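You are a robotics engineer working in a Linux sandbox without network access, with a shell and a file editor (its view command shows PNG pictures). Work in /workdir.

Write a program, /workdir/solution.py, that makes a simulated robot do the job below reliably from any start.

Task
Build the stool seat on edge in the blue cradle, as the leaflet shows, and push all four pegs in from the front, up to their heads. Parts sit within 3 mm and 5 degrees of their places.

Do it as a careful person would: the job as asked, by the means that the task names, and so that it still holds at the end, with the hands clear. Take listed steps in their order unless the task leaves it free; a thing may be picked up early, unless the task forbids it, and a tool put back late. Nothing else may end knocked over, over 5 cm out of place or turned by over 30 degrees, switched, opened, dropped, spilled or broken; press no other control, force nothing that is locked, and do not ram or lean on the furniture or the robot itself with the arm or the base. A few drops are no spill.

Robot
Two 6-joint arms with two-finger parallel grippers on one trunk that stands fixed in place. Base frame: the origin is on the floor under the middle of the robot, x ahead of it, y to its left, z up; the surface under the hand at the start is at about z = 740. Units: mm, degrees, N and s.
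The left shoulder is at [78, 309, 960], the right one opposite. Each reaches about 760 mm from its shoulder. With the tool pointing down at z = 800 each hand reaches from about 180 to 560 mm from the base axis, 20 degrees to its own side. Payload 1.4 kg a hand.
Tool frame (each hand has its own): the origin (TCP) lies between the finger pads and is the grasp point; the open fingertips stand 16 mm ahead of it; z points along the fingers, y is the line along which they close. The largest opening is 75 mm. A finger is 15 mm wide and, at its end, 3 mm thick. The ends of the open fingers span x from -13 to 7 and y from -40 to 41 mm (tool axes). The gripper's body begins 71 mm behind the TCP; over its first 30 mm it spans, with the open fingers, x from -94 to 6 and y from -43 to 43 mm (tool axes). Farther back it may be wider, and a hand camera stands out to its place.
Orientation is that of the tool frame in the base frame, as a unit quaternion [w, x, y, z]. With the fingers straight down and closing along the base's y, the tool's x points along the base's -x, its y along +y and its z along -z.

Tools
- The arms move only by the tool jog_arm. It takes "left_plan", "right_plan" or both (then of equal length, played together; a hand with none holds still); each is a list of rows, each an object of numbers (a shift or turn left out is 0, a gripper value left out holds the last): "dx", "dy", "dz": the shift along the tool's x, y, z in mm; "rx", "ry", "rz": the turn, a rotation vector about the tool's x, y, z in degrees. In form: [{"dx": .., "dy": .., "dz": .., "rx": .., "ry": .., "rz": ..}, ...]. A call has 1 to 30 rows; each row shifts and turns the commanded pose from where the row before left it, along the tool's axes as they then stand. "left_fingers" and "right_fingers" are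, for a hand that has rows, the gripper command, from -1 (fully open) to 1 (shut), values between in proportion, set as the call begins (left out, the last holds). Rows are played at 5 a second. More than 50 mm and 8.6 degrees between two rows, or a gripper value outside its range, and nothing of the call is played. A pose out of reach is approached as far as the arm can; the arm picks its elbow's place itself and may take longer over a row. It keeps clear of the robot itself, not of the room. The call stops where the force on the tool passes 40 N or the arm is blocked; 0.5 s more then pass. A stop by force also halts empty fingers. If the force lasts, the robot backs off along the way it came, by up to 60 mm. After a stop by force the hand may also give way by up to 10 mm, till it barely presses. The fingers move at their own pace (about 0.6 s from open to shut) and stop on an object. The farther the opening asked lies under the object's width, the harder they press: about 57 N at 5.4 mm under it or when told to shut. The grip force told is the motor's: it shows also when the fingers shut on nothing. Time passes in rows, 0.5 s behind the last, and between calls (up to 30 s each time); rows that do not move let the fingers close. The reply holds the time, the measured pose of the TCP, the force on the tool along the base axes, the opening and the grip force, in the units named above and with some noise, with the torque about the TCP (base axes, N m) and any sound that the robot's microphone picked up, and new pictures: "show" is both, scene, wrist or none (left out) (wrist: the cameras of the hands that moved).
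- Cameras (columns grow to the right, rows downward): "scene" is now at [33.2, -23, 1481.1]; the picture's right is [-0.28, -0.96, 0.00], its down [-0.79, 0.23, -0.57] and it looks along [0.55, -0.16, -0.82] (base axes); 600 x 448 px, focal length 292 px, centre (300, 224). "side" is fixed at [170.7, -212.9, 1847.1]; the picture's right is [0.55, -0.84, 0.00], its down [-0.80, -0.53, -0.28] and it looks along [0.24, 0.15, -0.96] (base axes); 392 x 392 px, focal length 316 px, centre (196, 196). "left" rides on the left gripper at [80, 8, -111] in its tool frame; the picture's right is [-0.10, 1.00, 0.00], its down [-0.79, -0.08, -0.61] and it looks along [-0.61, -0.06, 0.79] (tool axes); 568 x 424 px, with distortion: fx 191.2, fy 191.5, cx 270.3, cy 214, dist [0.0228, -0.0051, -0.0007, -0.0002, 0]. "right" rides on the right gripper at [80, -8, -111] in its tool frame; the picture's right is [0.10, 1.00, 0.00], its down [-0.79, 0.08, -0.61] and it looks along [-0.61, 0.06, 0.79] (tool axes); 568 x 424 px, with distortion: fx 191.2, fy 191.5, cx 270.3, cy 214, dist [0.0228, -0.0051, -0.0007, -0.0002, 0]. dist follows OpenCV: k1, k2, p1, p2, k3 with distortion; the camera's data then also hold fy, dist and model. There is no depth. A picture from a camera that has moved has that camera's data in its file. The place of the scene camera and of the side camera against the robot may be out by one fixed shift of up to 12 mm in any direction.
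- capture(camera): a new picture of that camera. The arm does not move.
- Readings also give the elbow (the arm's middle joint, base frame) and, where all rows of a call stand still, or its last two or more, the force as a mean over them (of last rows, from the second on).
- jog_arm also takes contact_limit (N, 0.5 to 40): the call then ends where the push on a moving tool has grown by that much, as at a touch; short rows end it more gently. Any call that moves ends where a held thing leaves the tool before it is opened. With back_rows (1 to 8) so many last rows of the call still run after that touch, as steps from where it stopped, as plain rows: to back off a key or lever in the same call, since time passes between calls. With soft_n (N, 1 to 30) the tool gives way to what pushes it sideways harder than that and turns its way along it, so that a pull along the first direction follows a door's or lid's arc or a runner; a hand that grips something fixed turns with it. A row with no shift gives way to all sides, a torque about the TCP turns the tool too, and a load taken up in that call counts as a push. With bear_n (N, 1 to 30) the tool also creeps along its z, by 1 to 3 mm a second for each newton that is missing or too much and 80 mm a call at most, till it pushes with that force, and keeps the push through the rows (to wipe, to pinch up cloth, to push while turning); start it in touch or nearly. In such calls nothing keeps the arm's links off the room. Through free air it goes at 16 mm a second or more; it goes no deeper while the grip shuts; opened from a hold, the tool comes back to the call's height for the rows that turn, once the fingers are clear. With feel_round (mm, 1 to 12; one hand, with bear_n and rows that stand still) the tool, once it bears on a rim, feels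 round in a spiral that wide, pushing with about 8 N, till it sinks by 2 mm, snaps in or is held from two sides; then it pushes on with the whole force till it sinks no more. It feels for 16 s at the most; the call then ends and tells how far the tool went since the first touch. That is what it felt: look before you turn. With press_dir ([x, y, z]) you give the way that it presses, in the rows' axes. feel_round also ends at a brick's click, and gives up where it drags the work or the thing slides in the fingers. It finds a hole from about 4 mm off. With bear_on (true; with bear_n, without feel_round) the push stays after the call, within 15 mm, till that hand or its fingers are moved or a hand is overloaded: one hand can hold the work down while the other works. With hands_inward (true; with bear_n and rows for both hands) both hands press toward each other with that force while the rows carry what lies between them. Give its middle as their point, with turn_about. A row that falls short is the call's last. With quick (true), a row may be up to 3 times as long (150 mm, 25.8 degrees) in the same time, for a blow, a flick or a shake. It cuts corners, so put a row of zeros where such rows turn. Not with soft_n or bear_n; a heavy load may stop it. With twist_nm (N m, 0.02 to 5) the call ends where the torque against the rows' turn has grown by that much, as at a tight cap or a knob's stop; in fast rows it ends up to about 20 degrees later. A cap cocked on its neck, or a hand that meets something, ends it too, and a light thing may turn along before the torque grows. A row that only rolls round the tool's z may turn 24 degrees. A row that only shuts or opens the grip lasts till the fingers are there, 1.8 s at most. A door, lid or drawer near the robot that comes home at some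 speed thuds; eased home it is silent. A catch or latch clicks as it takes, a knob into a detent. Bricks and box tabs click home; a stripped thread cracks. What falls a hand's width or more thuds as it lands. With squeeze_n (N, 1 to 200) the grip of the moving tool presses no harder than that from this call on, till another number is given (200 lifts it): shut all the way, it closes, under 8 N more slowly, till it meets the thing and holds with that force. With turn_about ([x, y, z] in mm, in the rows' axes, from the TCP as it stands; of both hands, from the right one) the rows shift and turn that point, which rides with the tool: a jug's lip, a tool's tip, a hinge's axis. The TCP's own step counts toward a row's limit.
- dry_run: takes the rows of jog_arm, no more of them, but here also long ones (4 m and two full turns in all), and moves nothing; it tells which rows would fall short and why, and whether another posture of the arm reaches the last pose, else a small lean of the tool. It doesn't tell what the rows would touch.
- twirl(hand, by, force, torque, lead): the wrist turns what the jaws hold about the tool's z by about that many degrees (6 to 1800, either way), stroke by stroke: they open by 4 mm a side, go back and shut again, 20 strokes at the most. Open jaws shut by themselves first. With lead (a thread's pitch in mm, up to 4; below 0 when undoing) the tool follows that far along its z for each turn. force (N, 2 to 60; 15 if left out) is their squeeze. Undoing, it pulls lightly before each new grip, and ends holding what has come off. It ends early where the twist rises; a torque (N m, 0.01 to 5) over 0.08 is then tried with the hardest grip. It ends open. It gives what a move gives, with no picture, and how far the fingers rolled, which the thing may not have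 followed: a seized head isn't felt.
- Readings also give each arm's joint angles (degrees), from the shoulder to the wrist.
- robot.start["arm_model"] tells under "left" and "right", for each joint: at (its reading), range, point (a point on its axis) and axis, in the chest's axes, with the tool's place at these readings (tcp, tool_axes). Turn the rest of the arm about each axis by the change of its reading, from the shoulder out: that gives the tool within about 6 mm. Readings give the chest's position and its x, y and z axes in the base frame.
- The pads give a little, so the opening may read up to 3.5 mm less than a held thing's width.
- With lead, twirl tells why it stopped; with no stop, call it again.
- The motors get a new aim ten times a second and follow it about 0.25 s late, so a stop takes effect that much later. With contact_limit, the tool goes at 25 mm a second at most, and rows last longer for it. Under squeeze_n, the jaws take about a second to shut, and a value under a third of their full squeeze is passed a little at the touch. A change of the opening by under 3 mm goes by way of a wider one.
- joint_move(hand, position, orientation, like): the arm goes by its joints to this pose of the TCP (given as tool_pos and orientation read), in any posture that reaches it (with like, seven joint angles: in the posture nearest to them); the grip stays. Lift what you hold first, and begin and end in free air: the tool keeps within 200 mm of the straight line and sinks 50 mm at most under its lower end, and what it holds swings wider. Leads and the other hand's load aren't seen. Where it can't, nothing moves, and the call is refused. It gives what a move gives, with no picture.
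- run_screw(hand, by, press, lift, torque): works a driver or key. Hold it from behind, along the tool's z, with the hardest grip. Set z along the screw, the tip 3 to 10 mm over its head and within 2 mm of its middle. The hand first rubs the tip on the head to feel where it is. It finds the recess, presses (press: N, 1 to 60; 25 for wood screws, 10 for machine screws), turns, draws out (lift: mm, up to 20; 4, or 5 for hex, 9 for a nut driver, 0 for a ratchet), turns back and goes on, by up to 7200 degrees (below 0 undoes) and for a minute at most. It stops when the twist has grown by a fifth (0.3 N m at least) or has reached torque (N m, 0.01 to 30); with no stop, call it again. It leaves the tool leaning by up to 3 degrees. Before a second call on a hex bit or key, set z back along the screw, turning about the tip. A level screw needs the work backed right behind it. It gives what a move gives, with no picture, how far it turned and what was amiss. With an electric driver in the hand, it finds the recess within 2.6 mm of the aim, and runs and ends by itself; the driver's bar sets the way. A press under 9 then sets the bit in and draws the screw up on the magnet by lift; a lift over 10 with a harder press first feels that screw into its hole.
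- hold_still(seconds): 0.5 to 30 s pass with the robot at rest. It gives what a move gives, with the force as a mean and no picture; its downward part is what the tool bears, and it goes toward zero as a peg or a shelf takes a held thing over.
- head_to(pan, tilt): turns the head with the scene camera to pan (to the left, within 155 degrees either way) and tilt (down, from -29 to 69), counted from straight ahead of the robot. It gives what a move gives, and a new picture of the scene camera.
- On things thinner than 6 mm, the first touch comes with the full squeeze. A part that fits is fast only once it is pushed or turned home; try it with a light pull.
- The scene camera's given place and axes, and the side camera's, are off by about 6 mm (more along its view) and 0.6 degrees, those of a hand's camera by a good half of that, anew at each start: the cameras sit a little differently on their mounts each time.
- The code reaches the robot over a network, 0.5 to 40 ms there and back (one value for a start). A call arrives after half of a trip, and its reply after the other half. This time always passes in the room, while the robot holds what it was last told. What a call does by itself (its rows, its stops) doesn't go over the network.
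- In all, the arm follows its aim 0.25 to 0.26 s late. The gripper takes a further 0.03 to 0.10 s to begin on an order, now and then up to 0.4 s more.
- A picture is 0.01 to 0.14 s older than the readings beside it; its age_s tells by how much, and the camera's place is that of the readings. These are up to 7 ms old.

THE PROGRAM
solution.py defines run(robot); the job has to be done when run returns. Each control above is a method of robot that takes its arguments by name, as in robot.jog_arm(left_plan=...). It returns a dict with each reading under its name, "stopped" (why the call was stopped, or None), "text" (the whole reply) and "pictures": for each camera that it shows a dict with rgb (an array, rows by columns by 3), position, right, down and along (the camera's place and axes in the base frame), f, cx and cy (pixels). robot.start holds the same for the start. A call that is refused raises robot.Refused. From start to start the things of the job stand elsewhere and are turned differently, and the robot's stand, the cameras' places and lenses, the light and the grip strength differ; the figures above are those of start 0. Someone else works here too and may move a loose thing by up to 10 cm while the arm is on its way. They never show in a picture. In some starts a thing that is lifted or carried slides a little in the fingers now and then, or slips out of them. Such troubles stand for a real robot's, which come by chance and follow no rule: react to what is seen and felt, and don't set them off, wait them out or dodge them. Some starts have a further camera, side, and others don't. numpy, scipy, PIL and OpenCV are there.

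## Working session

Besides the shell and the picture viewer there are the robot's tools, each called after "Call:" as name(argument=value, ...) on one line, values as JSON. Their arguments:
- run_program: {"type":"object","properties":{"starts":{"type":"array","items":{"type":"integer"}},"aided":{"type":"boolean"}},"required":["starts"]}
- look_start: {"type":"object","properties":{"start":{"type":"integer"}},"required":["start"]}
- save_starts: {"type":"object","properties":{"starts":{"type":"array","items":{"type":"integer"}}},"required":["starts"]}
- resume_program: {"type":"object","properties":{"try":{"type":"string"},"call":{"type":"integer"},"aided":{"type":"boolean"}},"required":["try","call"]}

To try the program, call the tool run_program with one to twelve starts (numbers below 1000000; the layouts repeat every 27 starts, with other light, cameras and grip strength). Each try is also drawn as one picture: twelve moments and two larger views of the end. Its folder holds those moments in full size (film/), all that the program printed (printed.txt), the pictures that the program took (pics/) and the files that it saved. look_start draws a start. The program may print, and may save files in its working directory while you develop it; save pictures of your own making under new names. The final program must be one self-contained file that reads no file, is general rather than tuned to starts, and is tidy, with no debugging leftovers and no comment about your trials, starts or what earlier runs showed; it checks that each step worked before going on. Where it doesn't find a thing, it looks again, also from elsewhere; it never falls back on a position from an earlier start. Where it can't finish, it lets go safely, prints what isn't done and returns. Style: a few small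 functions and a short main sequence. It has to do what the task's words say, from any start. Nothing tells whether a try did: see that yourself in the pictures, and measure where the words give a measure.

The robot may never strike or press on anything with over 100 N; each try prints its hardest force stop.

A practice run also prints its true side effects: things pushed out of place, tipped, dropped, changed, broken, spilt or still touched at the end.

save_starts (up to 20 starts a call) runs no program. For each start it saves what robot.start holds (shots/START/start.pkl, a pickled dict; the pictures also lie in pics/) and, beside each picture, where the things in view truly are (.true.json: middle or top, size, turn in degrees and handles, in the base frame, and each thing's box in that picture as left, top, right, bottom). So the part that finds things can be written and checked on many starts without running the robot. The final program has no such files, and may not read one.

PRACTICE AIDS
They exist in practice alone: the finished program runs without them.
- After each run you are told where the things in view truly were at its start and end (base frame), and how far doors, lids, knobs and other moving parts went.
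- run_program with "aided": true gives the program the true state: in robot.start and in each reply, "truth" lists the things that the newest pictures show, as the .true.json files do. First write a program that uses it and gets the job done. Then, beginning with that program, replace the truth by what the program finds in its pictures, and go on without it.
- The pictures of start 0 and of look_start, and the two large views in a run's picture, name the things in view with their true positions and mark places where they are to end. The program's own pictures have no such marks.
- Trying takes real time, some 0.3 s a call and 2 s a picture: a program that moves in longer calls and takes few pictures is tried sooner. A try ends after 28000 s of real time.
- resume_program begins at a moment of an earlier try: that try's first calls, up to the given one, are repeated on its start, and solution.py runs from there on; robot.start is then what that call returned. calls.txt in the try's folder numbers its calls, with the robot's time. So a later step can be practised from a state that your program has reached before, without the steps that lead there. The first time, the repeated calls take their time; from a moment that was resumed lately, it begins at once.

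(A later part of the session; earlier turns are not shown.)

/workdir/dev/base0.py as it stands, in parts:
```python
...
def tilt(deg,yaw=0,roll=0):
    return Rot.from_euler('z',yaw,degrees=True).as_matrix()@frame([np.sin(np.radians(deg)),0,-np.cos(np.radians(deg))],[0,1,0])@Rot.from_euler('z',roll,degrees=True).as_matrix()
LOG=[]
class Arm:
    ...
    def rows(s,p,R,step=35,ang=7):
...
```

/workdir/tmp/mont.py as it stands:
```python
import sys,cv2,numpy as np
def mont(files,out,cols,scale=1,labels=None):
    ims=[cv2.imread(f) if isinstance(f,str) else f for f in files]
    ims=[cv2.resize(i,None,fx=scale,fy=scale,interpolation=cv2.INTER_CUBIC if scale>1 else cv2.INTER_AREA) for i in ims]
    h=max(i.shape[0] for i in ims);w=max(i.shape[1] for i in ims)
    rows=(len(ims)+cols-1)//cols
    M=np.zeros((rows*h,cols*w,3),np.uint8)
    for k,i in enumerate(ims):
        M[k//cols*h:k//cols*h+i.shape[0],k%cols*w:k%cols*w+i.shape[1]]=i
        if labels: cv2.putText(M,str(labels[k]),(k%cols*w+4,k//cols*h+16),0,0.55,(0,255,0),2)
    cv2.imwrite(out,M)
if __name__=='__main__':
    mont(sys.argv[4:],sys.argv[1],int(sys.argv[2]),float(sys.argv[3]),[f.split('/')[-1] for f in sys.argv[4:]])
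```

View /workdir/tmp/m.png

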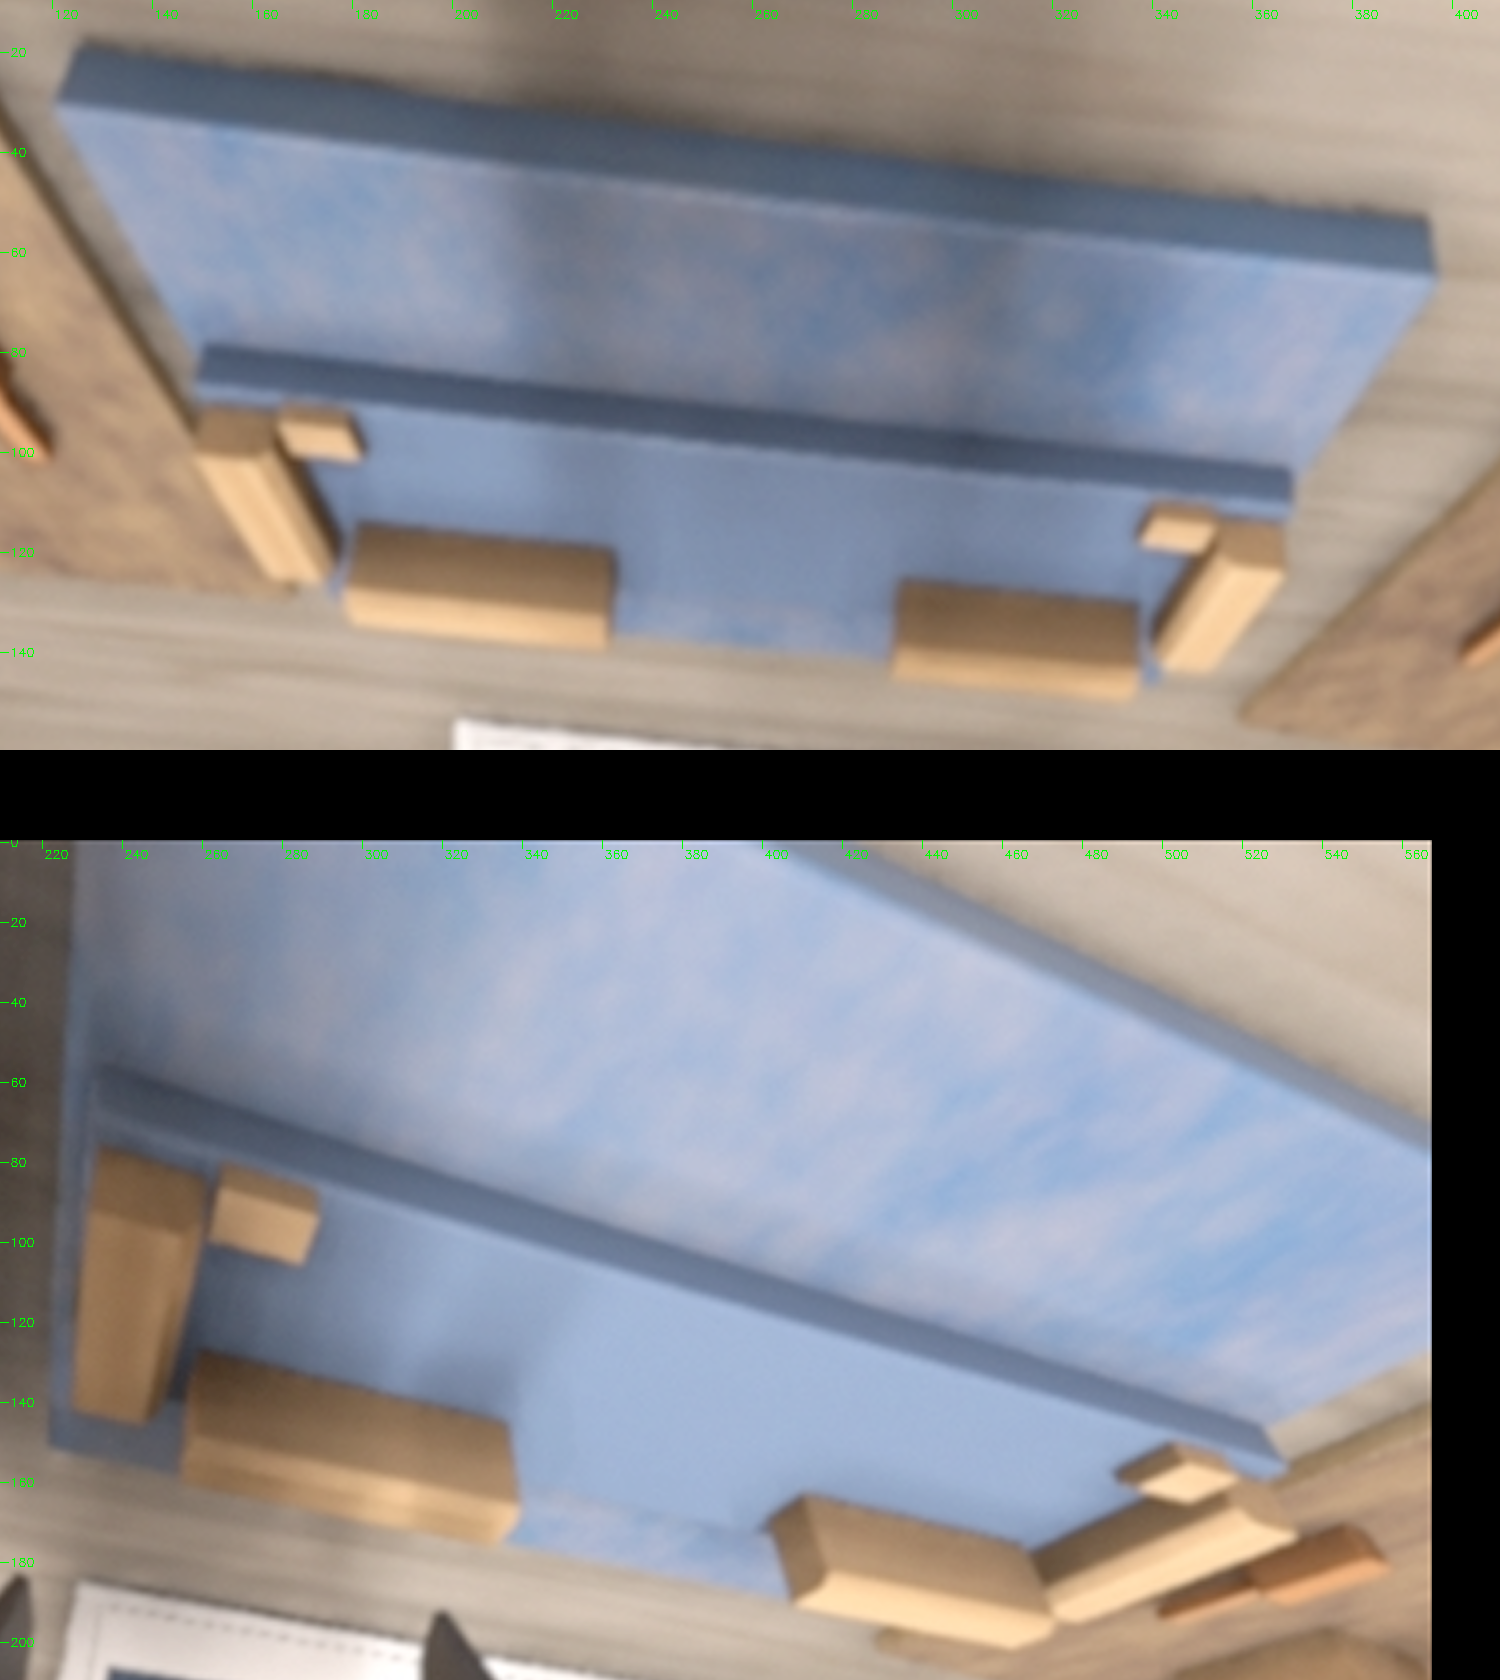

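```bash
cd /workdir; cat > dev/vis0.py <<'E'
import numpy as np, cv2, json
from scipy.spatial import ConvexHull
from scipy.spatial.transform import Rotation as Rot
from scipy.optimize import least_squares
def pose(p=(0,0,0),R=np.eye(3)):
    T=np.eye(4);T[:3,:3]=R;T[:3,3]=p;return T
def twist(v): return pose(v[:3],Rot.from_rotvec(v[3:],degrees=True).as_matrix())
def untwist(T): return np.r_[T[:3,3],Rot.from_matrix(T[:3,:3]).as_rotvec(degrees=True)]
inv=np.linalg.inv
def ap(T,P): return np.asarray(P)@T[:3,:3].T+T[:3,3]
class View:
    def __init__(s,d):
        s.rgb=d['rgb'];s.img=s.rgb.astype(np.float32)
        R=np.column_stack([d['right'],d['down'],d['along']]);R=Rot.from_matrix(R).as_matrix()
        s.T=pose(d['position'],R);s.f=np.array([d['f'],d.get('fy',d['f'])]);s.c=np.array([d['cx'],d['cy']]);s.dist=np.array(d.get('dist',[0]*5),float)
    def project(s,P):
        z=np.maximum(P[...,2],1e-3);x=P[...,0]/z;y=P[...,1]/z
        k1,k2,p1,p2,k3=s.dist;r=np.minimum(x*x+y*y,4.5);g=1+r*(k1+r*(k2+r*k3))
        return np.stack([x*g+2*p1*x*y+p2*(r+2*x*x),y*g+2*p2*x*y+p1*(r+2*y*y)],-1)*s.f+s.c
def load(f):
    d=json.load(open(f.replace('.png','.json')));d['rgb']=cv2.imread(f)[...,::-1].copy();return View(d)
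class Solid:
    "convex solid with fixed topology; V may be replaced"
    def __init__(s,V):
        s.V=np.array(V,float);h=ConvexHull(s.V)
        eq=[]
        for e in h.equations:
            if not any(np.abs(e-q).max()<1e-5 for q in eq): eq.append(e)
        s.eq=np.array(eq);on=np.abs(s.V@s.eq[:,:3].T+s.eq[:,3])<1e-4
        s.E=[]
        for i in range(len(V)):
            for j in range(i):
                f=np.flatnonzero(on[i]&on[j])
                if len(f)==2: s.E.append((i,j,f[0],f[1]))
def box(x0,x1,y0,y1,z0,z1): return [(x,y,z) for x in(x0,x1) for y in(y0,y1) for z in(z0,z1)]
def hidden(P,c,solids,eps=0.3):
    out=np.zeros(len(P),bool);D=P-c
    for s in solids:
        a=s.eq[:,:3]@c+s.eq[:,3]+eps;b=D@s.eq[:,:3].T
        with np.errstate(divide='ignore',invalid='ignore'): t=-a/b
        lo=np.where(b<0,t,0).max(1);hi=np.where(b>0,t,1).min(1)
        out|=(np.maximum(lo,0)<np.minimum(hi,1))&~((np.abs(b)<1e-12)&(a>0)).any(1)
    return out
def samples(view,T,solids,marks=(),step=3,mask=None,ymax=1e9):
    """T object in camera. returns (solid idx,i,j,t)"""
    c=inv(T)[:3,3];out=[]
    items=[(k,s.V,i,j,s.eq[f],s.eq[g]) for k,s in enumerate(solids) for i,j,f,g in s.E]
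    for k,(V,n) in enumerate(marks):
        e=np.r_[n,-np.dot(n,V[0])]
        items+=[(len(solids)+k,np.array(V),i,(i+1)%len(V),e,e) for i in range(len(V))]
    for k,V,i,j,e1,e2 in items:
        f1,f2=e1[:3]@c+e1[3]>0,e2[:3]@c+e2[3]>0
        if not(f1 or f2) or (f1 and f2 and e1 is not e2 and e1[:3]@e2[:3]>0.5): continue
        Q=ap(T,V[[i,j]])
        if Q[:,2].max()<10: continue
        L=np.linalg.norm(np.diff(view.project(Q),axis=0)) if Q[:,2].min()>10 else 300
        n=int(min(L,400)/step)
        if n<2: continue
        t=(np.arange(n)+.5)/n
        t=t[(t*L>1.5)&((1-t)*L>1.5)]
        P=V[i]+t[:,None]*(V[j]-V[i]);Q=ap(T,P);uv=view.project(Q)
        ok=(Q[:,2]>10)&(uv[:,0]>3)&(uv[:,0]<view.rgb.shape[1]-4)&(uv[:,1]>3)&(uv[:,1]<min(ymax,view.rgb.shape[0]-4))&(np.abs(Q[:,:2]).max(1)<1.7*Q[:,2])
        ok&=~hidden(P,c,solids)
        out+=[(k,i,j,x) for x in t[ok]]
    return out
def points(S,Vs):
    A=np.array([Vs[k][i] for k,i,j,t in S],float);B=np.array([Vs[k][j] for k,i,j,t in S],float);t=np.array([s[3] for s in S])[:,None]
    return A+t*(B-A),(B-A)/np.linalg.norm(B-A,axis=1)[:,None]
def search(view,uv,n,R):
    o=np.arange(-R-1,R+1.01,.25);t=np.stack([-n[:,1],n[:,0]],1)
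    prof=0
    for a in(-1,0,1):
        q=(uv+a*t)[:,None]+o[None,:,None]*n[:,None]
        prof=prof+cv2.remap(view.img,q[...,0].astype(np.float32),q[...,1].astype(np.float32),cv2.INTER_CUBIC,borderMode=cv2.BORDER_REPLICATE)/3
    g=np.linalg.norm(prof[:,6:]-prof[:,:-6],axis=2)/1.5;o=o[3:-3]
    pk=(g[:,1:-1]>=g[:,:-2])&(g[:,1:-1]>g[:,2:])
    sc=np.where(pk,g[:,1:-1]*np.exp(-.5*(o[1:-1]/R)**2),0);k=sc.argmax(1)+1;r=np.arange(len(k))
    a,b,c=g[r,k-1],g[r,k],g[r,k+1]
    d=o[k]+.25*.5*(a-c)/np.minimum(a-2*b+c,-1e-6)
    return d,np.where(sc.max(1)>0,b,0)
def draw(view,T,solids,marks=(),s=3,box_=None,im=None,col=(0,255,0),gain=1.3):
    if im is None:
        im=cv2.resize(view.rgb[...,::-1],None,fx=s,fy=s,interpolation=cv2.INTER_CUBIC);im=(255*(im/255.)**(1/gain)).astype(np.uint8)
    S=samples(view,T,solids,marks,step=1.5)
    if S:
        P,_=points(S,[x.V for x in solids]+[m[0] for m in marks])
        for u in view.project(ap(T,P)): cv2.circle(im,tuple(np.round(((u+.5)*s-.5)*16).astype(int)),10,col,-1,cv2.LINE_AA,4)
    return im
E
cat > tmp/ba1.py <<'E'
import sys; sys.path[:0]=['dev','tmp']
from vis0 import *
A=load('runs/004_start9/pics/006_right.png');B=load('runs/005_start9/pics/007_right.png')
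g=dict(hb=16,sx0=-10,sy=135,hs=32,bx0=30,bx1=45,by0=40,by1=110,ex0=-5,ex1=40,ey0=117,ey1=132,he=52,lx0=-5,ly0=100,ly1=115,hl=40)
a=[('-70,-140,0',80,42),('-70,-140,hb',57,100),('-70,140,0',1428,215),('-70,140,hb',1438,278),('sx0,-sy,hb',204,343),('sx0,-sy,hs',195,383),('sx0,sy,hb',1292,468),('sx0,sy,hs',1294,503),('bx0,-by1,hs',358,522),('bx0,-by0,hs',615,550),('bx1,-by1,60',352,622),('bx1,-by0,60',607,648),('bx0,by0,hs',898,578),('bx0,by1,hs',1138,603),('bx1,by0,60',893,677),('bx1,by1,60',1132,698),('ex0,-ey1,hs',205,405),('ex0,-ey0,hs',275,410),('ex0,-ey1,he',195,452),('ex1,-ey1,he',272,580),('ex0,ey1,hs',1284,522),('ex0,ey1,he',1283,572),('ex1,ey1,he',1213,670),('lx0,-ly1,hs',285,402),('lx0,-ly0,hs',350,408),('lx0,-ly1,hl',278,422),('lx0,-ly0,hl',347,430)]
b=[('sx0,-sy,hb',105,1063),('sx0,-sy,hs',92,1110),('sx0,sy,hb',1262,1425),('sx0,sy,hs',1285,1462),('70,-140,hb',48,1447),('bx0,-by1,hs',200,1348),('bx0,-by0,hs',508,1422),('bx1,-by1,60',188,1485),('bx1,-by0,60',497,1543),('bx0,by0,hs',805,1495),('bx0,by1,hs',1030,1545),('bx1,by0,hs',768,1518),('bx1,by0,60',793,1600),('bx1,by1,60',1015,1648),('ex0,-ey1,hs',97,1145),('ex0,-ey0,hs',207,1175),('ex0,-ey1,he',88,1205),('ex1,-ey1,he',73,1410),('lx0,-ly1,hs',222,1162),('lx0,-ly0,hs',317,1188),('lx0,-ly1,hl',217,1183),('lx0,-ly0,hl',320,1212)]
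C=pose((557,-70,740))
def res(x):
    G=dict(zip(g,x[12:]));r=[]
    for v,L,d,s,o in((A,a,x[:6],5,(110,10)),(B,b,x[6:12],4,(210,-210))):
        T=inv(v.T@twist(d))@C
        P=np.array([eval(e,G) for e,_,_ in L],float)
        r.append((v.project(ap(T,P))-(np.array([l[1:] for l in L])/s+o-.5)).ravel())
    return np.concatenate(r)
s=least_squares(res,np.r_[np.zeros(12),list(g.values())])
print(np.round(s.x[:12],1),dict(zip(g,np.round(s.x[12:],1).tolist())),np.std(s.fun))
E
python3 tmp/ba1.py
```

```text
[ 5.8  4.9  1.6 -1.  -0.5  0.7  2.1  1.1  1.2 -1.3 -0.7  0.7] {'hb': 20.2, 'sx0': -23.4, 'sy': 135.4, 'hs': 33.9, 'bx0': 13.3, 'bx1': 23.3, 'by0': 40.6, 'by1': 111.0, 'ex0': -19.2, 'ex1': 21.8, 'ey0': 117.4, 'ey1': 134.5, 'he': 48.9, 'lx0': -22.3, 'ly0': 99.2, 'ly1': 115.4, 'hl': 39.7} 0.6127368033328942
```

```bash
cd /workdir; cat > dev/kin0.py <<'E'
import numpy as np
from scipy.spatial.transform import Rotation as Rot
J=[0,1,3,4,5,6]
def pose(p=(0,0,0),R=np.eye(3)):
    T=np.eye(4);T[:3,:3]=R;T[:3,3]=p;return T
def Rq(q): return Rot.from_quat([q[1],q[2],q[3],q[0]]).as_matrix()
class Kin:
    def __init__(s,start,h):
        m=start['arm_model'][h];s.q0=np.array(m['at'])[J];s.lim=np.array(m['range'])[J]
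        s.pt=np.array(m['point'])[J]+[0,0,960];s.ax=np.array(m['axis'])[J];s.ax/=np.linalg.norm(s.ax,axis=1)[:,None]
        s.T0=pose(np.array(m['tcp'])+[0,0,960],Rot.from_matrix(np.array(m['tool_axes']).T).as_matrix())
    def chain(s,q):
        T=np.eye(4);P=[];A=[]
        Rs=Rot.from_rotvec(s.ax*(q-s.q0)[:,None],degrees=True).as_matrix()
        for p,a,R in zip(s.pt,s.ax,Rs):
            P.append(T[:3,:3]@p+T[:3,3]);A.append(T[:3,:3]@a);T=T@pose(p-R@p,R)
        return T@s.T0,np.array(P),np.array(A)
    def fk(s,q): return s.chain(q)[0]
    def jac(s,q):
        T,P,A=s.chain(q);return T,np.vstack([np.cross(A,T[:3,3]-P).T*np.pi/180,A.T])
    def ik(s,G,q):
        q=q.copy();w=np.array([1,1,1,3,3,3.])
        for _ in range(60):
            T,Jm=s.jac(q);e=np.r_[G[:3,3]-T[:3,3],Rot.from_matrix(G[:3,:3]@T[:3,:3].T).as_rotvec(degrees=True)]*w
            if np.abs(e).max()<1e-3:break
            Jm=Jm*w[:,None];d=np.linalg.solve(Jm.T@Jm+0.01*np.eye(6),Jm.T@e);q=np.clip(q+d*min(1,20/np.abs(d).max()),*s.lim.T)
        return q,np.linalg.norm(e)
E
python3 - <<'E'
import sys,pickle; sys.path[:0]=['dev','tmp']
from kin0 import *
np.set_printoptions(suppress=True,precision=2,linewidth=150)
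st=pickle.load(open('shots/9/start.pkl','rb'));log=pickle.load(open('runs/005_start9/log.pkl','rb'))
for h,L in (('right',log[:14]),('left',log[14:])):
    K=Kin(st,h)
    for o in L[::2]:
        T=K.fk(np.array(o[h+'_joint angles'])[J]);M=pose(o[h+'_tool_pos'],Rq(o[h+'_orientation']))
        c=o['pictures'].get(h)
        print(T[:3,3]-M[:3,3],Rot.from_matrix(T[:3,:3]@M[:3,:3].T).as_rotvec(degrees=True),o['chest position'],None if c is None else (M[:3,:3].T@(c['position']-M[:3,3]),M[:3,:3].T@c['along'],c['age_s']))
    T,P,A=K.chain(np.array([0,0,90,0,90,0.]));print(T,P,A)
for i in (0,1,2,3):
    K=Kin(pickle.load(open(f'shots/{i}/start.pkl','rb')),'right');T,P,A=K.chain(np.array([0,0,90,0,90,0.]));print(T[:3,3],P[2:].ravel())
E
```

```text
[ 0.23 -0.08 -0.02] [ 0.04 -0.09 -0.2 ] [-0.2, -0.1, 960.0] None
[-0.48  0.34 -0.02] [-0.01  0.1   0.1 ] [-0.2, -0.1, 960.0] (array([  79.47,   -8.36, -110.36]), array([-0.61,  0.06,  0.79]), 0.083)
[ 0.11 -0.01  0.42] [ 0.   -0.    0.06] [-0.2, -0.1, 960.0] (array([  79.49,   -8.58, -110.57]), array([-0.61,  0.06,  0.79]), 0.089)
[ 0.34 -0.35 -0.03] [ 0.   -0.01  0.02] [-0.2, -0.1, 960.0] (array([  79.98,   -9.18, -110.86]), array([-0.61,  0.06,  0.79]), 0.066)
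[0.05 0.14 0.22] [ 0.05 -0.01  0.05] [-0.2, -0.1, 960.0] None
[-0.18 -0.2   0.07] [-0.01  0.03 -0.06] [-0.2, -0.1, 960.0] (array([  80.19,   -6.88, -110.87]), array([-0.61,  0.06,  0.79]), 0.093)
[-0.36 -0.38 -0.26] [-0.12  0.14 -0.02] [-0.2, -0.1, 960.0] (array([  79.41,   -7.92, -110.72]), array([-0.61,  0.06,  0.79]), 0.076)
[[   0.      0.      1.    565.31]
 [  -0.      1.     -0.   -300.04]
 [  -1.     -0.      0.   1239.97]
 [   0.      0.      0.      1.  ]] [[  60.   -300.    919.1 ]
 [  80.05 -300.    960.  ]
 [  80.02 -299.95 1224.  ]
 [ 325.   -299.95 1283.98]
 [ 398.99 -300.03 1323.46]
 [ 434.3  -299.96 1283.96]] [[ 0.  0.  1.]
 [ 0.  1.  0.]
 [ 0.  1. -0.]
 [ 0.  1. -0.]
 [ 0. -0. -1.]
 [ 1. -0.  0.]]
[ 0.14  0.07 -0.  ] [-0.08  0.01  0.  ] [-0.2, -0.1, 960.0] None
[ 0.06 -0.4   0.01] [-0.04 -0.01 -0.07] [-0.2, -0.1, 960.0] (array([  80.41,    7.77, -110.79]), array([-0.61, -0.06,  0.79]), 0.071)
[-0.1   0.14 -0.18] [-0.05  0.08 -0.  ] [-0.2, -0.1, 960.0] (array([  80.55,    7.91, -110.52]), array([-0.61, -0.06,  0.79]), 0.091)
[[  -0.      0.      1.    565.33]
 [  -0.      1.     -0.    299.96]
 [  -1.     -0.     -0.   1239.99]
 [   0.      0.      0.      1.  ]] [[  60.    300.    919.1 ]
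 [  80.03  300.01  960.  ]
 [  79.97  299.97 1223.95]
 [ 325.03  299.94 1284.03]
 [ 399.06  300.02 1323.47]
 [ 434.38  299.98 1284.  ]] [[ 0.  0. -1.]
 [ 0.  1.  0.]
 [ 0.  1.  0.]
 [ 0.  1. -0.]
 [-0. -0.  1.]
 [-1.  0.  0.]]
[ 565.3  -300.   1240.08] [  80.   -299.94 1224.05  324.98 -299.99 1284.06  399.01 -300.03 1323.57  434.3  -299.98 1284.11]
[ 565.31 -300.05 1239.89] [  80.02 -300.02 1224.    325.03 -300.03 1283.95  399.   -299.99 1323.43  434.35 -300.07 1283.9 ]
[ 565.32 -300.05 1239.97] [  80.02 -300.01 1223.96  325.04 -299.99 1284.01  399.   -300.01 1323.52  434.35 -300.01 1283.98]
[ 565.34 -299.96 1240.02] [  80.01 -299.95 1224.03  325.03 -299.91 1284.05  399.11 -300.   1323.51  434.34 -299.94 1284.04]
```

```bash
cd /workdir; cat > dev/base1.py <<'E'
import sys; sys.path.insert(0,'/workdir/dev')
from base0 import *
from kin0 import *
np.set_printoptions(suppress=True,precision=2,linewidth=170)
class JArm(Arm):
    def __init__(s,robot,h):
        super().__init__(robot,h);s.K=Kin(robot.start,h);s.q=np.array(robot.start[h+'_joint angles'])[J]
        s.qc=s.q.copy()
    def goq(s,q,hold=1,quiet=False,**k):
        T=s.K.fk(q);rows=s.rows(T[:3,3],T[:3,:3])+[{}]*hold
        o=s.r.jog_arm(**{s.h+'_plan':rows},**k);s.p=T[:3,3];s.R=T[:3,:3];s.qc=q.copy()
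        s.q=np.array(o[s.h+'_joint angles'])[J];o['qc']=q.copy();o['hand']=s.h;LOG.append(o)
        if not quiet: print(s.h[0],q,s.q-q,o['stopped'] or '',o['text'].split('t: ')[0][:200])
        return o
    def gop(s,p,R,**k):
        q,e=s.K.ik(pose(p,R),s.qc)
        if e>.1 or (np.abs(q-s.K.lim.T).min()<3): print('unreachable',p);return
        return s.goq(q,**k)
def save(): pickle.dump(LOG,open('log.pkl','wb'))
E
cat > solution.py <<'E'
import sys; sys.path.insert(0,'/workdir/dev')
from base1 import *
def run(robot):
    L=JArm(robot,'left');R=JArm(robot,'right')
    w=dict(show='wrist')
    R.gop([400,-150,960],tilt(40))
    R.gop([560,-70,870],tilt(35))
    q0=R.qc.copy()
    for d in list(np.arange(0,3.1,.5))+list(np.arange(2.5,-3.1,-.5))+list(np.arange(-2.5,3.1,.5)):
        R.goq(q0+d*np.array([1,-1,1,1,1,1]),**w)
    o=robot.hold_still(seconds=3);print(np.array(o['right_joint angles'])[J]-R.qc)
    rng=np.random.default_rng(0)
    for i in range(16):
        R.gop(np.array([540,-90,880])+rng.uniform(-1,1,3)*[40,70,30],tilt(rng.uniform(15,55),rng.uniform(-30,70),rng.uniform(-25,25)),**w)
    R.gop([350,-350,980],tilt(20))
    L.gop([330,150,1020],tilt(40))
    L.gop([450,0,1020],tilt(40))
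    for i in range(14):
        L.gop(np.array([530,-40,890])+rng.uniform(-1,1,3)*[40,50,30],tilt(rng.uniform(25,55),rng.uniform(-60,10),rng.uniform(-25,25)),**w)
    save()
E
```

```text
(no output)
```

Call:
run_program(starts=[9])

```text
start 9: the program ran to its end; ended at 97 s after 64 calls; force stops 0; side effects: none; picture: runs/006_start9/film.png
truly, at the start (base frame, mm): seat slat middle [460.0, 286.0, 859.0], turned -95.0 degrees; seat slat middle [540.0, 279.0, 859.0], turned -95.0 degrees; seat slat middle [619.0, 273.0, 859.0], turned -95.0 degrees; mortised rail middle [507.0, -342.0, 764.0], turned 0.0 degrees; square peg middle [481.0, 174.0, 756.0], turned -95.0 degrees; square peg middle [458.0, -272.0, 756.0], turned -90.0 degrees; mortised rail middle [507.0, -410.0, 764.0], turned 0.0 degrees; square peg middle [580.0, 165.0, 756.0], turned -95.0 degrees; square peg middle [558.0, -272.0, 756.0], turned -90.0 degrees; parts board middle [507.0, -337.0, 744.0], turned -90.0 degrees; parts board middle [536.0, 235.0, 759.0], turned -95.0 degrees
truly, at the end (base frame, mm): seat slat middle [460.0, 286.0, 859.0], turned -95.0 degrees; seat slat middle [540.0, 279.0, 859.0], turned -95.0 degrees; seat slat middle [619.0, 273.0, 859.0], turned -95.0 degrees; mortised rail middle [507.0, -342.0, 764.0], turned 0.0 degrees; square peg middle [481.0, 174.0, 756.0], turned -95.0 degrees; square peg middle [458.0, -272.0, 756.0], turned -90.0 degrees; mortised rail middle [507.0, -410.0, 764.0], turned 0.0 degrees; square peg middle [580.0, 165.0, 756.0], turned -95.0 degrees; square peg middle [558.0, -272.0, 756.0], turned -90.0 degrees; seat cradle middle [557.0, -70.0, 770.0], turned -90.0 degrees; seat leaflet middle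 [816.0, 10.0, 873.0], turned -92.0 degrees; parts board middle [507.0, -337.0, 744.0], turned -90.0 degrees; parts board middle [536.0, 235.0, 759.0], turned -95.0 degrees
 [-0.49  1.94 -1.    2.    1.48  0.94]  
r [ 14.19  57.32  38.98  67.01  75.43 -37.91] [ 0.21 -1.52  0.62 -1.61 -0.83 -1.09]  
r [22.16 48.54 64.83 47.29 84.96 -6.69] [-0.16  2.16 -1.03  1.51 -1.16 -1.31]  
r [ 16.55  26.67 102.46  -1.28  72.3   -5.77] [ 0.25  1.73 -0.86  2.08  1.   -1.33]  
r [22.17 35.12 95.64  5.39 89.75 -9.75] [-0.37 -1.32  1.96 -1.89 -1.35  0.85]  
r [29.85 47.76 56.13 46.83 91.32 -6.56] [-0.15 -2.06  2.27 -2.63 -0.82 -0.94]  
r [ 26.79  31.75 100.3    2.71 115.66  29.39] [ 0.61  1.95 -0.6   1.39 -0.96 -1.09]  
r [ 29.84  42.93  65.22  49.84  78.81 -47.7 ] [-0.14 -1.93  2.08 -2.04  1.49  1.6 ]  
r [ 26.69  28.88 102.11   7.4  113.83   2.05] [ 0.51  1.72 -0.71  1.3  -1.23 -1.45]  
r [ 21.79  32.94  96.36  14.56 103.35  26.15] [ 0.41 -1.54  1.44 -1.56  1.35 -1.25]  
r [28.97 56.15 46.41 58.27 88.7  17.63] [-0.27 -1.65  1.09 -1.67  1.3   1.17]  
r [27.58 45.19 67.94 34.95 87.65 20.98] [ 0.72  2.11 -1.64  2.25  1.35 -0.98]  
r [20.2  43.85 67.51 33.78 88.44 12.05] [ 0.3   2.15 -0.71  1.32  0.56  1.15]  
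r [ 35.86  36.12  87.47  19.43 130.01  51.93] [-0.16  1.08 -0.17 -0.33 -1.11 -1.63]  
r [ 19.67  54.29  64.65  23.19  55.29 -13.34] [ 0.33 -1.99  2.05 -2.09  1.61  1.24]  
r [-10.32  -3.94 108.24  56.01  86.49  -9.71] [ 0.42  0.54  0.36 -1.31 -0.69  0.81]  
l [ 37.31 -14.25 113.15  47.38 112.93  30.28] [-0.01 -0.35  0.05  2.02 -1.33 -0.88]  
l [ 43.43  29.61  62.87  56.16 116.23  35.96] [-0.73 -1.01  0.83 -1.46 -1.33 -1.16]  
l [33.81 27.02 98.47  5.08 95.65 18.19] [ 0.19  0.18 -1.17  2.32  1.25  1.11]  
l [ 33.24  44.9   73.36  20.65  92.79 -18.36] [ 0.46 -1.7   1.64 -1.95  0.91  1.46]  
l [ 36.18  47.46  57.81  51.3  101.23  48.4 ] [-0.38 -1.66  1.39 -1.7  -0.83 -1.1 ]  
unreachable [550.64 -38.72 915.75]
l [35.29 42.07 68.59 27.66 85.61  8.  ] [ 0.11  2.43 -0.99  1.74  1.09  1.3 ]  
unreachable [561.05 -67.41 867.47]
l [ 38.07  62.08  38.24  47.74 110.57  23.08] [-0.47 -1.58  1.66 -1.94 -1.37 -0.98]  
l [ 38.58  59.49  42.16  42.2  114.72  47.51] [-0.28  1.01 -2.26  2.6  -0.82 -1.01]  
l [ 34.89  36.07  96.89  -2.58  93.03 -13.92] [ 0.31  2.43 -0.89  1.78  1.07  1.12]  
l [ 40.04  39.23  87.44   8.75  89.45 -10.69] [ 0.16 -0.73  0.46 -1.45  1.15 -0.81]  
unreachable [565.5  -77.32 911.89]
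l [ 32.41  42.95  66.36  36.73  85.12 -25.36] [ 0.19 -1.85  1.84 -2.23  1.08  1.36]  
l [31.86 43.41 83.21 -1.32 85.08 12.39] [ 0.14 -1.51 -1.31  2.22 -0.68 -1.19]  
l [ 39.79  47.07  68.98  19.79 124.49  17.83] [-0.39 -1.57  1.02 -1.29 -1.29 -0.93]
```

```bash
cd /workdir; python3 - <<'E'
import sys,pickle; sys.path[:0]=['dev','tmp']
from kin0 import *
import matplotlib
E
sed -n 1,36p runs/006_start9/printed.txt | cut -c1-100
```

```text
r [ 29.35  -1.1  115.95  28.98 108.36  23.3 ] [-0.35 -0.6  -0.55  2.02 -1.36 -1.3 ]  
r [ 27.57  46.2   68.62  33.36 105.39  23.15] [ 0.83 -1.4   0.68 -0.96  1.11 -0.75]  
r [ 27.57  46.2   68.62  33.36 105.39  23.15] [ 0.83 -1.3   0.58 -0.76  1.11 -0.75]  
r [ 28.07  45.7   69.12  33.86 105.89  23.65] [ 0.43 -0.9   0.08 -0.86  0.71 -0.75]  
r [ 28.57  45.2   69.62  34.36 106.39  24.15] [ 0.13 -0.5  -0.32 -1.26  0.21 -0.95]  
r [ 29.07  44.7   70.12  34.86 106.89  24.65] [-0.27  0.   -0.72 -1.26 -0.19 -0.65]  
r [ 29.57  44.2   70.62  35.36 107.39  25.15] [-0.27  0.5  -0.32 -1.76 -0.69 -0.85]  
r [ 30.07  43.7   71.12  35.86 107.89  25.65] [-0.17  0.9  -0.22 -1.56 -0.79 -0.75]  
r [ 30.57  43.2   71.62  36.36 108.39  26.15] [-0.47  1.4  -0.52 -1.56 -0.89 -0.85]  
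r [ 30.07  43.7   71.12  35.86 107.89  25.65] [-0.07  0.9  -0.02 -0.96 -0.39 -0.45]  
r [ 29.57  44.2   70.62  35.36 107.39  25.15] [ 0.23  0.4   0.48 -0.46  0.11  0.05]  
r [ 29.07  44.7   70.12  34.86 106.89  24.65] [0.73 0.   0.88 0.04 0.51 0.55]  
r [ 28.57  45.2   69.62  34.36 106.39  24.15] [ 0.53 -0.5   1.38  0.54  1.01  0.95]  
r [ 28.07  45.7   69.12  33.86 105.89  23.65] [ 0.53 -0.9   1.48  1.04  1.11  0.85]  
r [ 27.57  46.2   68.62  33.36 105.39  23.15] [ 0.43 -1.4   1.28  1.54  0.81  0.85]  
r [ 27.07  46.7   68.12  32.86 104.89  22.65] [ 0.53 -1.9   1.78  0.74  1.11  0.65]  
r [ 26.57  47.2   67.62  32.36 104.39  22.15] [ 0.53 -1.7   1.38  1.24  1.01  0.65]  
r [ 26.07  47.7   67.12  31.86 103.89  21.65] [ 0.53 -1.5   1.48  1.24  1.21  0.95]  
r [ 25.57  48.2   66.62  31.36 103.39  21.15] [ 0.43 -1.6   1.48  1.34  1.21  0.85]  
r [ 25.07  48.7   66.12  30.86 102.89  20.65] [ 0.43 -1.7   1.38  1.44  1.21  0.75]  
r [ 24.57  49.2   65.62  30.36 102.39  20.15] [ 0.53 -1.9   1.78  1.34  1.21  0.85]  
r [ 25.07  48.7   66.12  30.86 102.89  20.65] [ 0.13 -1.4   1.38  0.74  0.71  0.35]  
r [ 25.57  48.2   66.62  31.36 103.39  21.15] [-0.17 -1.    0.88  0.24  0.31 -0.15]  
r [ 26.07  47.7   67.12  31.86 103.89  21.65] [-0.57 -0.5   0.38 -0.16 -0.09 -0.55]  
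r [ 26.57  47.2   67.62  32.36 104.39  22.15] [-0.57 -0.1   0.48 -0.66 -0.59 -1.05]  
r [ 27.07  46.7   68.12  32.86 104.89  22.65] [-0.37  0.4  -0.02 -1.16 -0.89 -1.35]  
r [ 27.57  46.2   68.62  33.36 105.39  23.15] [-0.67  0.9  -0.52 -1.66 -1.29 -1.25]  
r [ 28.07  45.7   69.12  33.86 105.89  23.65] [-0.57  1.3   0.08 -1.76 -1.09 -1.05]  
r [ 28.57  45.2   69.62  34.36 106.39  24.15] [-0.57  1.8  -0.22 -1.86 -1.19 -0.95]  
r [ 29.07  44.7   70.12  34.86 106.89  24.65] [-0.17  1.8  -0.32 -1.86 -0.59 -0.85]  
r [ 29.57  44.2   70.62  35.36 107.39  25.15] [-0.47  2.1  -0.72 -1.66 -0.79 -0.95]  
r [ 30.07  43.7   71.12  35.86 107.89  25.65] [-0.47  2.1  -0.62 -1.26 -1.09 -0.75]  
r [ 30.57  43.2   71.62  36.36 108.39  26.15] [-0.27  1.8  -0.62 -1.46 -1.09 -0.95]  
[-0.27  1.7  -0.52 -1.46 -0.89 -0.85]
r [ 18.17  64.23  34.77  67.8   81.51 -11.54] [ 0.13 -1.53  1.03 -1.6   1.19  1.24]  
r [ 22.59  32.66  98.9   -0.2   67.42 -43.54] [-0.49  1.94 -1.    2.    1.48  0.94]  Traceback (most recent call last):
  File "<stdin>", line 3, in <module>
ModuleNotFoundError: No module named 'matplotlib'
```

```bash
cd /workdir; cat >> dev/vis0.py <<'E'
def normals(view,T,P,D):
    uv=view.project(ap(T,P));t=view.project(ap(T,P+.2*D))-uv;t/=np.linalg.norm(t,axis=1)[:,None]+1e-9
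    return uv,np.stack([-t[:,1],t[:,0]],1)
def refine(view,T,solids,marks=(),radii=(8,6,4,3,2,2),ymax=1e9,prior=(20,20,20,5,5,5)):
    Vs=[x.V for x in solids]+[m[0] for m in marks];T0=T.copy();W=1/np.array(prior,float)
    for R in radii:
        S=samples(view,T,solids,marks,ymax=ymax)
        if len(S)<8: return T,0,9
        P,D=points(S,Vs);uv,n=normals(view,T,P,D);d,g=search(view,uv,n,R);tg=uv+d[:,None]*n;w0=np.clip((g-3)/15,0,1)
        for it in range(4):
            uv=view.project(ap(T,P));r=((tg-uv)*n).sum(1)
            Jm=np.stack([((view.project(ap(T@twist(e*.01),P))-uv)*n).sum(1)*100 for e in np.eye(6)],1)
            w=w0/(1+(r/(R/4))**2)**2
            T=T@twist(np.linalg.solve(Jm.T@(Jm*w[:,None])+np.diag(W**2),Jm.T@(w*r)-W**2*untwist(inv(T0)@T)))
    return T,np.mean((np.abs(r)<.7)&(g>4)),np.median(np.abs(r))
def cradle_V(G):
    globals().update(G)
    out=[box(-70,70,-140,140,0,hb),box(sx0,sx1,-sy,sy,hb,hs)]
    for s in(-1,1):
        out.append([(x,s*y,z) for y in(by0,by1) for x,z in((bx0,hs),(bx1,hs),(bx1,bh),(bx0+bc,bh),(bx0,bh-bd))])
        out.append([(x,s*y,z) for x in(ex0,ex1) for y,z in((ey0,hs),(ey1,hs),(ey1,he),(ey0+ec,he),(ey0,he-ed))])
        out.append([(x,s*y,z) for y in(ly0,ly1) for x,z in((lx1,hs),(lx0,hs),(lx0,hl),(lx1-lc,hl),(lx1,hl-ld))])
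    return [np.array(v,float) for v in out]
G0=dict(hb=20,sx0=-24,sx1=24,sy=135,hs=34,bx0=13.3,bx1=23.3,by0=40,by1=110,bh=60,bc=3,bd=3,ex0=-20,ex1=20,ey0=117,ey1=134,he=49,ec=3,ed=3,lx0=-22.3,lx1=-13.3,ly0=99,ly1=115,hl=40,lc=2,ld=2)
def bundle(obs,Vfun,G,Mfun=lambda G:[],iters=3,ymax=1e9,fixed=(),R=2,sig=3):
    G=dict(G);Gs=dict(G);keys=[k for k in G if k not in fixed]
    for it in range(iters):
        solids=[Solid(v) for v in Vfun(G)];marks=Mfun(G);allV=lambda G:list(Vfun(G))+[np.array(m[0],float) for m in Mfun(G)]
        H=np.eye(len(keys))/sig**2;b=np.array([(Gs[k]-G[k])/sig**2 for k in keys]);tot=[]
        dV=[allV({**G,k:G[k]+.01}) for k in keys]
        for o in obs:
            v=o['view'];T,q,m=refine(v,o['T'],solids,marks,(R,R),ymax);o['T']=T;tot.append(m)
            S=samples(v,T,solids,marks,ymax=ymax);P,D=points(S,allV(G));uv,n=normals(v,T,P,D);r,g=search(v,uv,n,R)
            w=np.clip((g-3)/15,0,1)/(1+(r/.8)**2)**2
            Jp=np.stack([((v.project(ap(T@twist(e*.01),P))-uv)*n).sum(1)*100 for e in np.eye(6)],1)
            Jg=np.stack([((v.project(ap(T,points(S,V)[0]))-uv)*n).sum(1)*100 for V in dV],1)
            Jg=Jg-Jp@np.linalg.solve(Jp.T@(Jp*w[:,None])+1e-4*np.eye(6),Jp.T@(Jg*w[:,None]))
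            H+=Jg.T@(Jg*w[:,None]);b+=Jg.T@(w*r)
        for k,d in zip(keys,np.linalg.solve(H,b)): G[k]+=d
        print(np.round(np.mean(tot),3),end=' ')
    print({k:round(float(x),2) for k,x in G.items()})
    return G
E
cat > tmp/ba2.py <<'E'
import sys,pickle; sys.path[:0]=['dev','tmp']
from vis0 import *
from mont import mont
np.set_printoptions(suppress=True,precision=2,linewidth=170)
log=pickle.load(open('runs/006_start9/log.pkl','rb'))
C=pose((557,-70,740));solids=[Solid(v) for v in cradle_V(G0)]
obs=[]
for o in log:
    if o['hand'] not in o['pictures']: continue
    v=View(o['pictures'][o['hand']]);best=None
    for d in [(0,0,0,0,0,0),(3,3,1,-1.2,-.6,.7),(0,0,0,2,0,0),(0,0,0,-3,0,0),(0,0,0,0,3,0),(0,0,0,0,-3,0)]:
        T,q,m=refine(v,inv(v.T@twist(np.array(d,float)))@C,solids,radii=(12,8,6,4,3,2),ymax=185)
        if best is None or q>best[1]: best=T,q,m
        if q>.7:break
    obs.append(dict(view=v,T=best[0],o=o,q=best[1]))
good=[o for o in obs[31:] if o['q']>.55]
for f in ('005','006','007','008','010','013'):
    v=load(f'runs/005_start9/pics/{f}_right.png');T,q,m=refine(v,inv(v.T@twist(np.array((3,3,1,-1.2,-.6,.7))))@C,solids,radii=(12,8,6,4,3,2),ymax=185)
    print(f,q)
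    if q>.5: good.append(dict(view=v,T=T))
G=bundle(good,cradle_V,G0,iters=6,ymax=185)
solids=[Solid(v) for v in cradle_V(G)]
for o in obs:
    o['T'],q,m=refine(o['view'],o['T'],solids,radii=(2,2),ymax=185);o['q']=q
    print(o['o']['hand'][0],np.array(o['o'][o['o']['hand']+'_joint angles'])[[0,1,3,4,5,6]],untwist(inv(o['view'].T)@C@inv(o['T'])),round(q,2),round(m,2))
pickle.dump([dict(T=o['T'],q=o['q'],cam=o['view'].T,hand=o['o']['hand'],qm=np.array(o['o'][o['o']['hand']+'_joint angles'])[[0,1,3,4,5,6]],qc=o['o']['qc']) for o in obs],open('tmp/obs6.pkl','wb'))
mont([draw(o['view'],o['T'],solids)[:600] for o in (good[-3],good[-4],good[3])],'tmp/m.png',1)
E
time python3 tmp/ba2.py
```

```text
005 0.37377690802348335
006 0.4949748743718593
007 0.5696040868454662
008 0.8805668016194332
010 0.6662162162162162
013 0.711484593837535
0.334 0.311 0.279 0.263 0.254 0.242 {'hb': 17.72, 'sx0': -23.21, 'sx1': 28.55, 'sy': 135.58, 'hs': 30.29, 'bx0': 14.12, 'bx1': 24.76, 'by0': 40.63, 'by1': 111.43, 'bh': 56.83, 'bc': 2.82, 'bd': 2.92, 'ex0': -18.88, 'ex1': 21.42, 'ey0': 117.41, 'ey1': 134.76, 'he': 46.85, 'ec': 3.6, 'ed': 3.01, 'lx0': -21.61, 'lx1': -12.01, 'ly0': 99.47, 'ly1': 115.63, 'hl': 37.36, 'lc': 1.05, 'ld': 2.41}
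r [ 28.4  44.9  69.2  32.6 106.5  22.4] [ 5.85  3.6   1.74 -0.16 -0.57  0.63] 0.27 1.12
r [ 28.5  44.8  69.2  33.  106.6  22.9] [ 5.24  3.79  1.95 -0.14 -0.56  0.71] 0.26 1.14
r [ 28.7  44.7  69.3  33.1 106.6  23.2] [ 4.04  3.37  2.73 -0.08 -0.79  0.77] 0.26 1.34
r [ 28.8  44.7  69.4  33.6 106.7  24. ] [ 3.99  3.41  2.94 -0.11 -0.81  0.73] 0.26 1.37
r [ 29.3  44.7  70.3  33.6 106.7  24.3] [ 4.7   2.59  2.69 -0.16 -0.96  0.67] 0.24 1.46
r [ 29.9  44.6  70.9  34.3 107.1  24.9] [ 4.64  1.69  2.37 -0.4  -0.86  0.72] 0.2 1.56
r [ 30.1  44.6  71.1  34.8 107.5  25.3] [ 6.65 -0.87  2.23 -0.74 -1.19  0.39] 0.35 0.92
r [ 30.   44.6  71.1  34.9 107.5  25.2] [ 5.85 -0.55  1.43 -0.8  -0.92  0.63] 0.27 1.07
r [ 29.8  44.6  71.1  34.9 107.5  25.2] [ 7.24 -0.71  0.38 -0.83 -0.79  0.53] 0.32 1.01
r [ 29.8  44.7  71.   34.9 107.4  25.2] [ 7.29 -1.05 -0.01 -0.94 -0.76  0.6 ] 0.32 0.98
r [ 29.1  44.7  71.   34.9 107.4  25.1] [ 6.73  1.14  0.52 -0.49 -0.72  0.59] 0.2 1.46
r [ 28.6  44.8  70.6  34.9 107.   24.5] [ 6.5   2.3   0.68 -0.33 -0.79  0.56] 0.21 1.56
r [ 28.   44.8  69.9  34.9 106.2  24. ] [ 6.07  3.24  0.88 -0.19 -0.72  0.64] 0.22 1.56
r [ 27.6  44.8  69.9  33.6 106.   23.3] [ 6.25  3.42  1.28 -0.1  -0.73  0.63] 0.28 1.17
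r [ 27.1  45.5  69.   33.6 105.4  22.8] [ 6.26  3.97  1.2  -0.02 -0.82  0.56] 0.3 1.06
r [ 26.6  46.2  68.6  33.1 105.1  22.6] [ 5.47  3.32  0.98 -0.03 -0.67  0.69] 0.29 1.0
r [ 26.   46.6  68.1  32.7 104.6  22. ] [ 5.18  3.83  1.34  0.02 -0.58  0.78] 0.29 0.92
r [ 25.5  47.   67.5  32.3 104.1  21.4] [-10.39   5.92  -3.64   0.25  -0.64   0.67] 0.38 0.76
r [ 25.1  47.3  67.4  31.7 103.6  21. ] [ 3.31  1.08  1.84 -0.46 -0.13  1.17] 0.26 1.0
r [ 25.2  47.3  67.5  31.6 103.6  21. ] [ 2.73 -0.61  1.61 -0.99 -0.14  1.07] 0.26 1.03
r [ 25.4  47.2  67.5  31.6 103.7  21. ] [ 3.63 -1.41  1.54 -0.9  -0.79  0.76] 0.81 0.31
r [ 25.5  47.2  67.5  31.7 103.8  21.1] [ 0.27  1.15  3.64 -0.33 -0.21  1.39] 0.28 0.83
r [ 26.   47.1  68.1  31.7 103.8  21.1] [ 3.19  3.63  2.91  0.16 -0.79  0.78] 0.29 0.84
r [ 26.7  47.1  68.1  31.7 104.   21.3] [ 3.04  3.17  2.81  0.1  -0.69  0.85] 0.29 0.9
r [ 26.9  47.1  68.1  31.7 104.1  21.9] [ 3.26  2.74  2.99 -0.01 -0.74  0.84] 0.27 0.95
r [ 27.5  47.   69.2  32.1 104.8  22.6] [ 3.47  2.04  2.64 -0.2  -0.69  0.81] 0.26 1.15
r [ 28.   47.   69.4  32.5 105.2  23.2] [ 4.01  1.78  2.53 -0.17 -0.81  0.74] 0.26 1.17
r [ 28.9  46.5  69.8  33.  106.3  23.8] [ 4.34  1.3   2.3  -0.26 -0.79  0.69] 0.23 1.56
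r [ 29.1  46.3  69.9  33.7 106.6  24.2] [ 4.33  1.45  2.42 -0.25 -0.87  0.68] 0.21 1.62
r [ 29.6  45.8  70.5  34.6 106.8  24.9] [ 4.95 -0.74  2.21 -0.75 -0.95  0.62] 0.29 1.1
r [ 30.3  45.   71.   34.9 107.3  25.2] [ 4.97 -1.    1.88 -0.78 -0.87  0.67] 0.32 1.01
r [ 18.3  62.7  35.8  66.2  82.7 -10.3] [-2.88 10.08 10.39  2.67  0.09  2.61] 0.72 0.37
r [ 22.1  34.6  97.9   1.8  68.9 -42.6] [ 6.67  0.42 -2.78  0.14 -1.01  0.45] 0.82 0.23
r [ 14.4  55.8  39.6  65.4  74.6 -39. ] [ 2.47  2.23  3.44 -0.75 -0.79 -0.11] 0.6 0.43
r [22.  50.7 63.8 48.8 83.8 -8. ] [ 0.96 -0.55  1.26 -0.01 -0.02  1.03] 0.88 0.18
r [ 16.8  28.4 101.6   0.8  73.3  -7.1] [ 4.9   0.94  0.43  0.3  -0.55  0.74] 0.8 0.23
r [21.8 33.8 97.6  3.5 88.4 -8.9] [ 4.24 -0.35  1.03 -0.57 -0.65  0.93] 0.75 0.23
r [29.7 45.7 58.4 44.2 90.5 -7.5] [ 4.25  0.39  3.39 -2.02 -0.9   0.39] 0.9 0.16
r [ 27.4  33.7  99.7   4.1 114.7  28.3] [-5.16 16.46  3.06  4.38 -1.95 -1.04] 0.3 0.9
r [ 29.7  41.   67.3  47.8  80.3 -46.1] [ 5.12  2.42  1.29  0.24 -1.5   0.56] 0.77 0.25
r [ 27.2  30.6 101.4   8.7 112.6   0.6] [ 4.33 -3.5   1.59 -0.9  -0.15  0.57] 0.83 0.24
r [ 22.2  31.4  97.8  13.  104.7  24.9] [ 4.38  1.53  0.69 -0.44 -0.6   0.38] 0.8 0.28
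r [28.7 54.5 47.5 56.6 90.  18.8] [ 4.28  1.25  5.11 -0.99 -1.06  0.96] 0.87 0.22
r [28.3 47.3 66.3 37.2 89.  20. ] [ 6.38  0.22  2.42  0.7  -0.96  0.43] 0.86 0.26
r [20.5 46.  66.8 35.1 89.  13.2] [ 5.17 -1.47  1.51 -0.5  -0.81  0.62] 0.89 0.24
r [ 35.7  37.2  87.3  19.1 128.9  50.3] [ 3.85 -1.04  0.65 -0.66 -0.5   0.68] 0.84 0.21
r [ 20.   52.3  66.7  21.1  56.9 -12.1] [ 6.06 -1.28  1.79 -1.03 -0.83 -0.16] 0.74 0.25
l [34.  27.2 97.3  7.4 96.9 19.3] [ 6.49 -2.59 -1.72  1.64  0.43  0.59] 0.79 0.26
l [ 33.7  43.2  75.   18.7  93.7 -16.9] [ 0.68 -1.69 -3.41  1.11  0.21  0.32] 0.79 0.17
l [ 35.8  45.8  59.2  49.6 100.4  47.3] [2.49 3.6  2.86 1.12 1.21 1.36] 0.89 0.16
l [35.4 44.5 67.6 29.4 86.7  9.3] [ 3.11  0.56 -0.3   2.34  0.8  -0.17] 0.84 0.2
l [ 37.6  60.5  39.9  45.8 109.2  22.1] [ 3.72 -3.56  0.76  0.43  0.46  1.21] 0.87 0.22
l [ 38.3  60.5  39.9  44.8 113.9  46.5] [-5.89  8.3   0.08  0.74  0.54  1.78] 0.28 0.61
l [ 35.2  38.5  96.   -0.8  94.1 -12.8] [-6.16 12.02  0.78  5.15  0.77  0.24] 0.5 0.47
l [ 40.2  38.5  87.9   7.3  90.6 -11.5] [ 2.45  4.28  5.63  2.53 -0.15 -1.08] 0.8 0.21
l [ 32.6  41.1  68.2  34.5  86.2 -24. ] [ 3.39 -0.68 -3.42  0.5   0.42  0.07] 0.81 0.16
l [32.  41.9 81.9  0.9 84.4 11.2] [ 3.84 -5.05 -4.77  0.73  0.1   1.08] 0.85 0.21
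l [ 39.4  45.5  70.   18.5 123.2  16.9] [ 2.97 -4.82  0.16  0.16  0.01  1.23] 0.75 0.29
real	1m13.015s
user	1m10.583s
sys	0m1.326s
```

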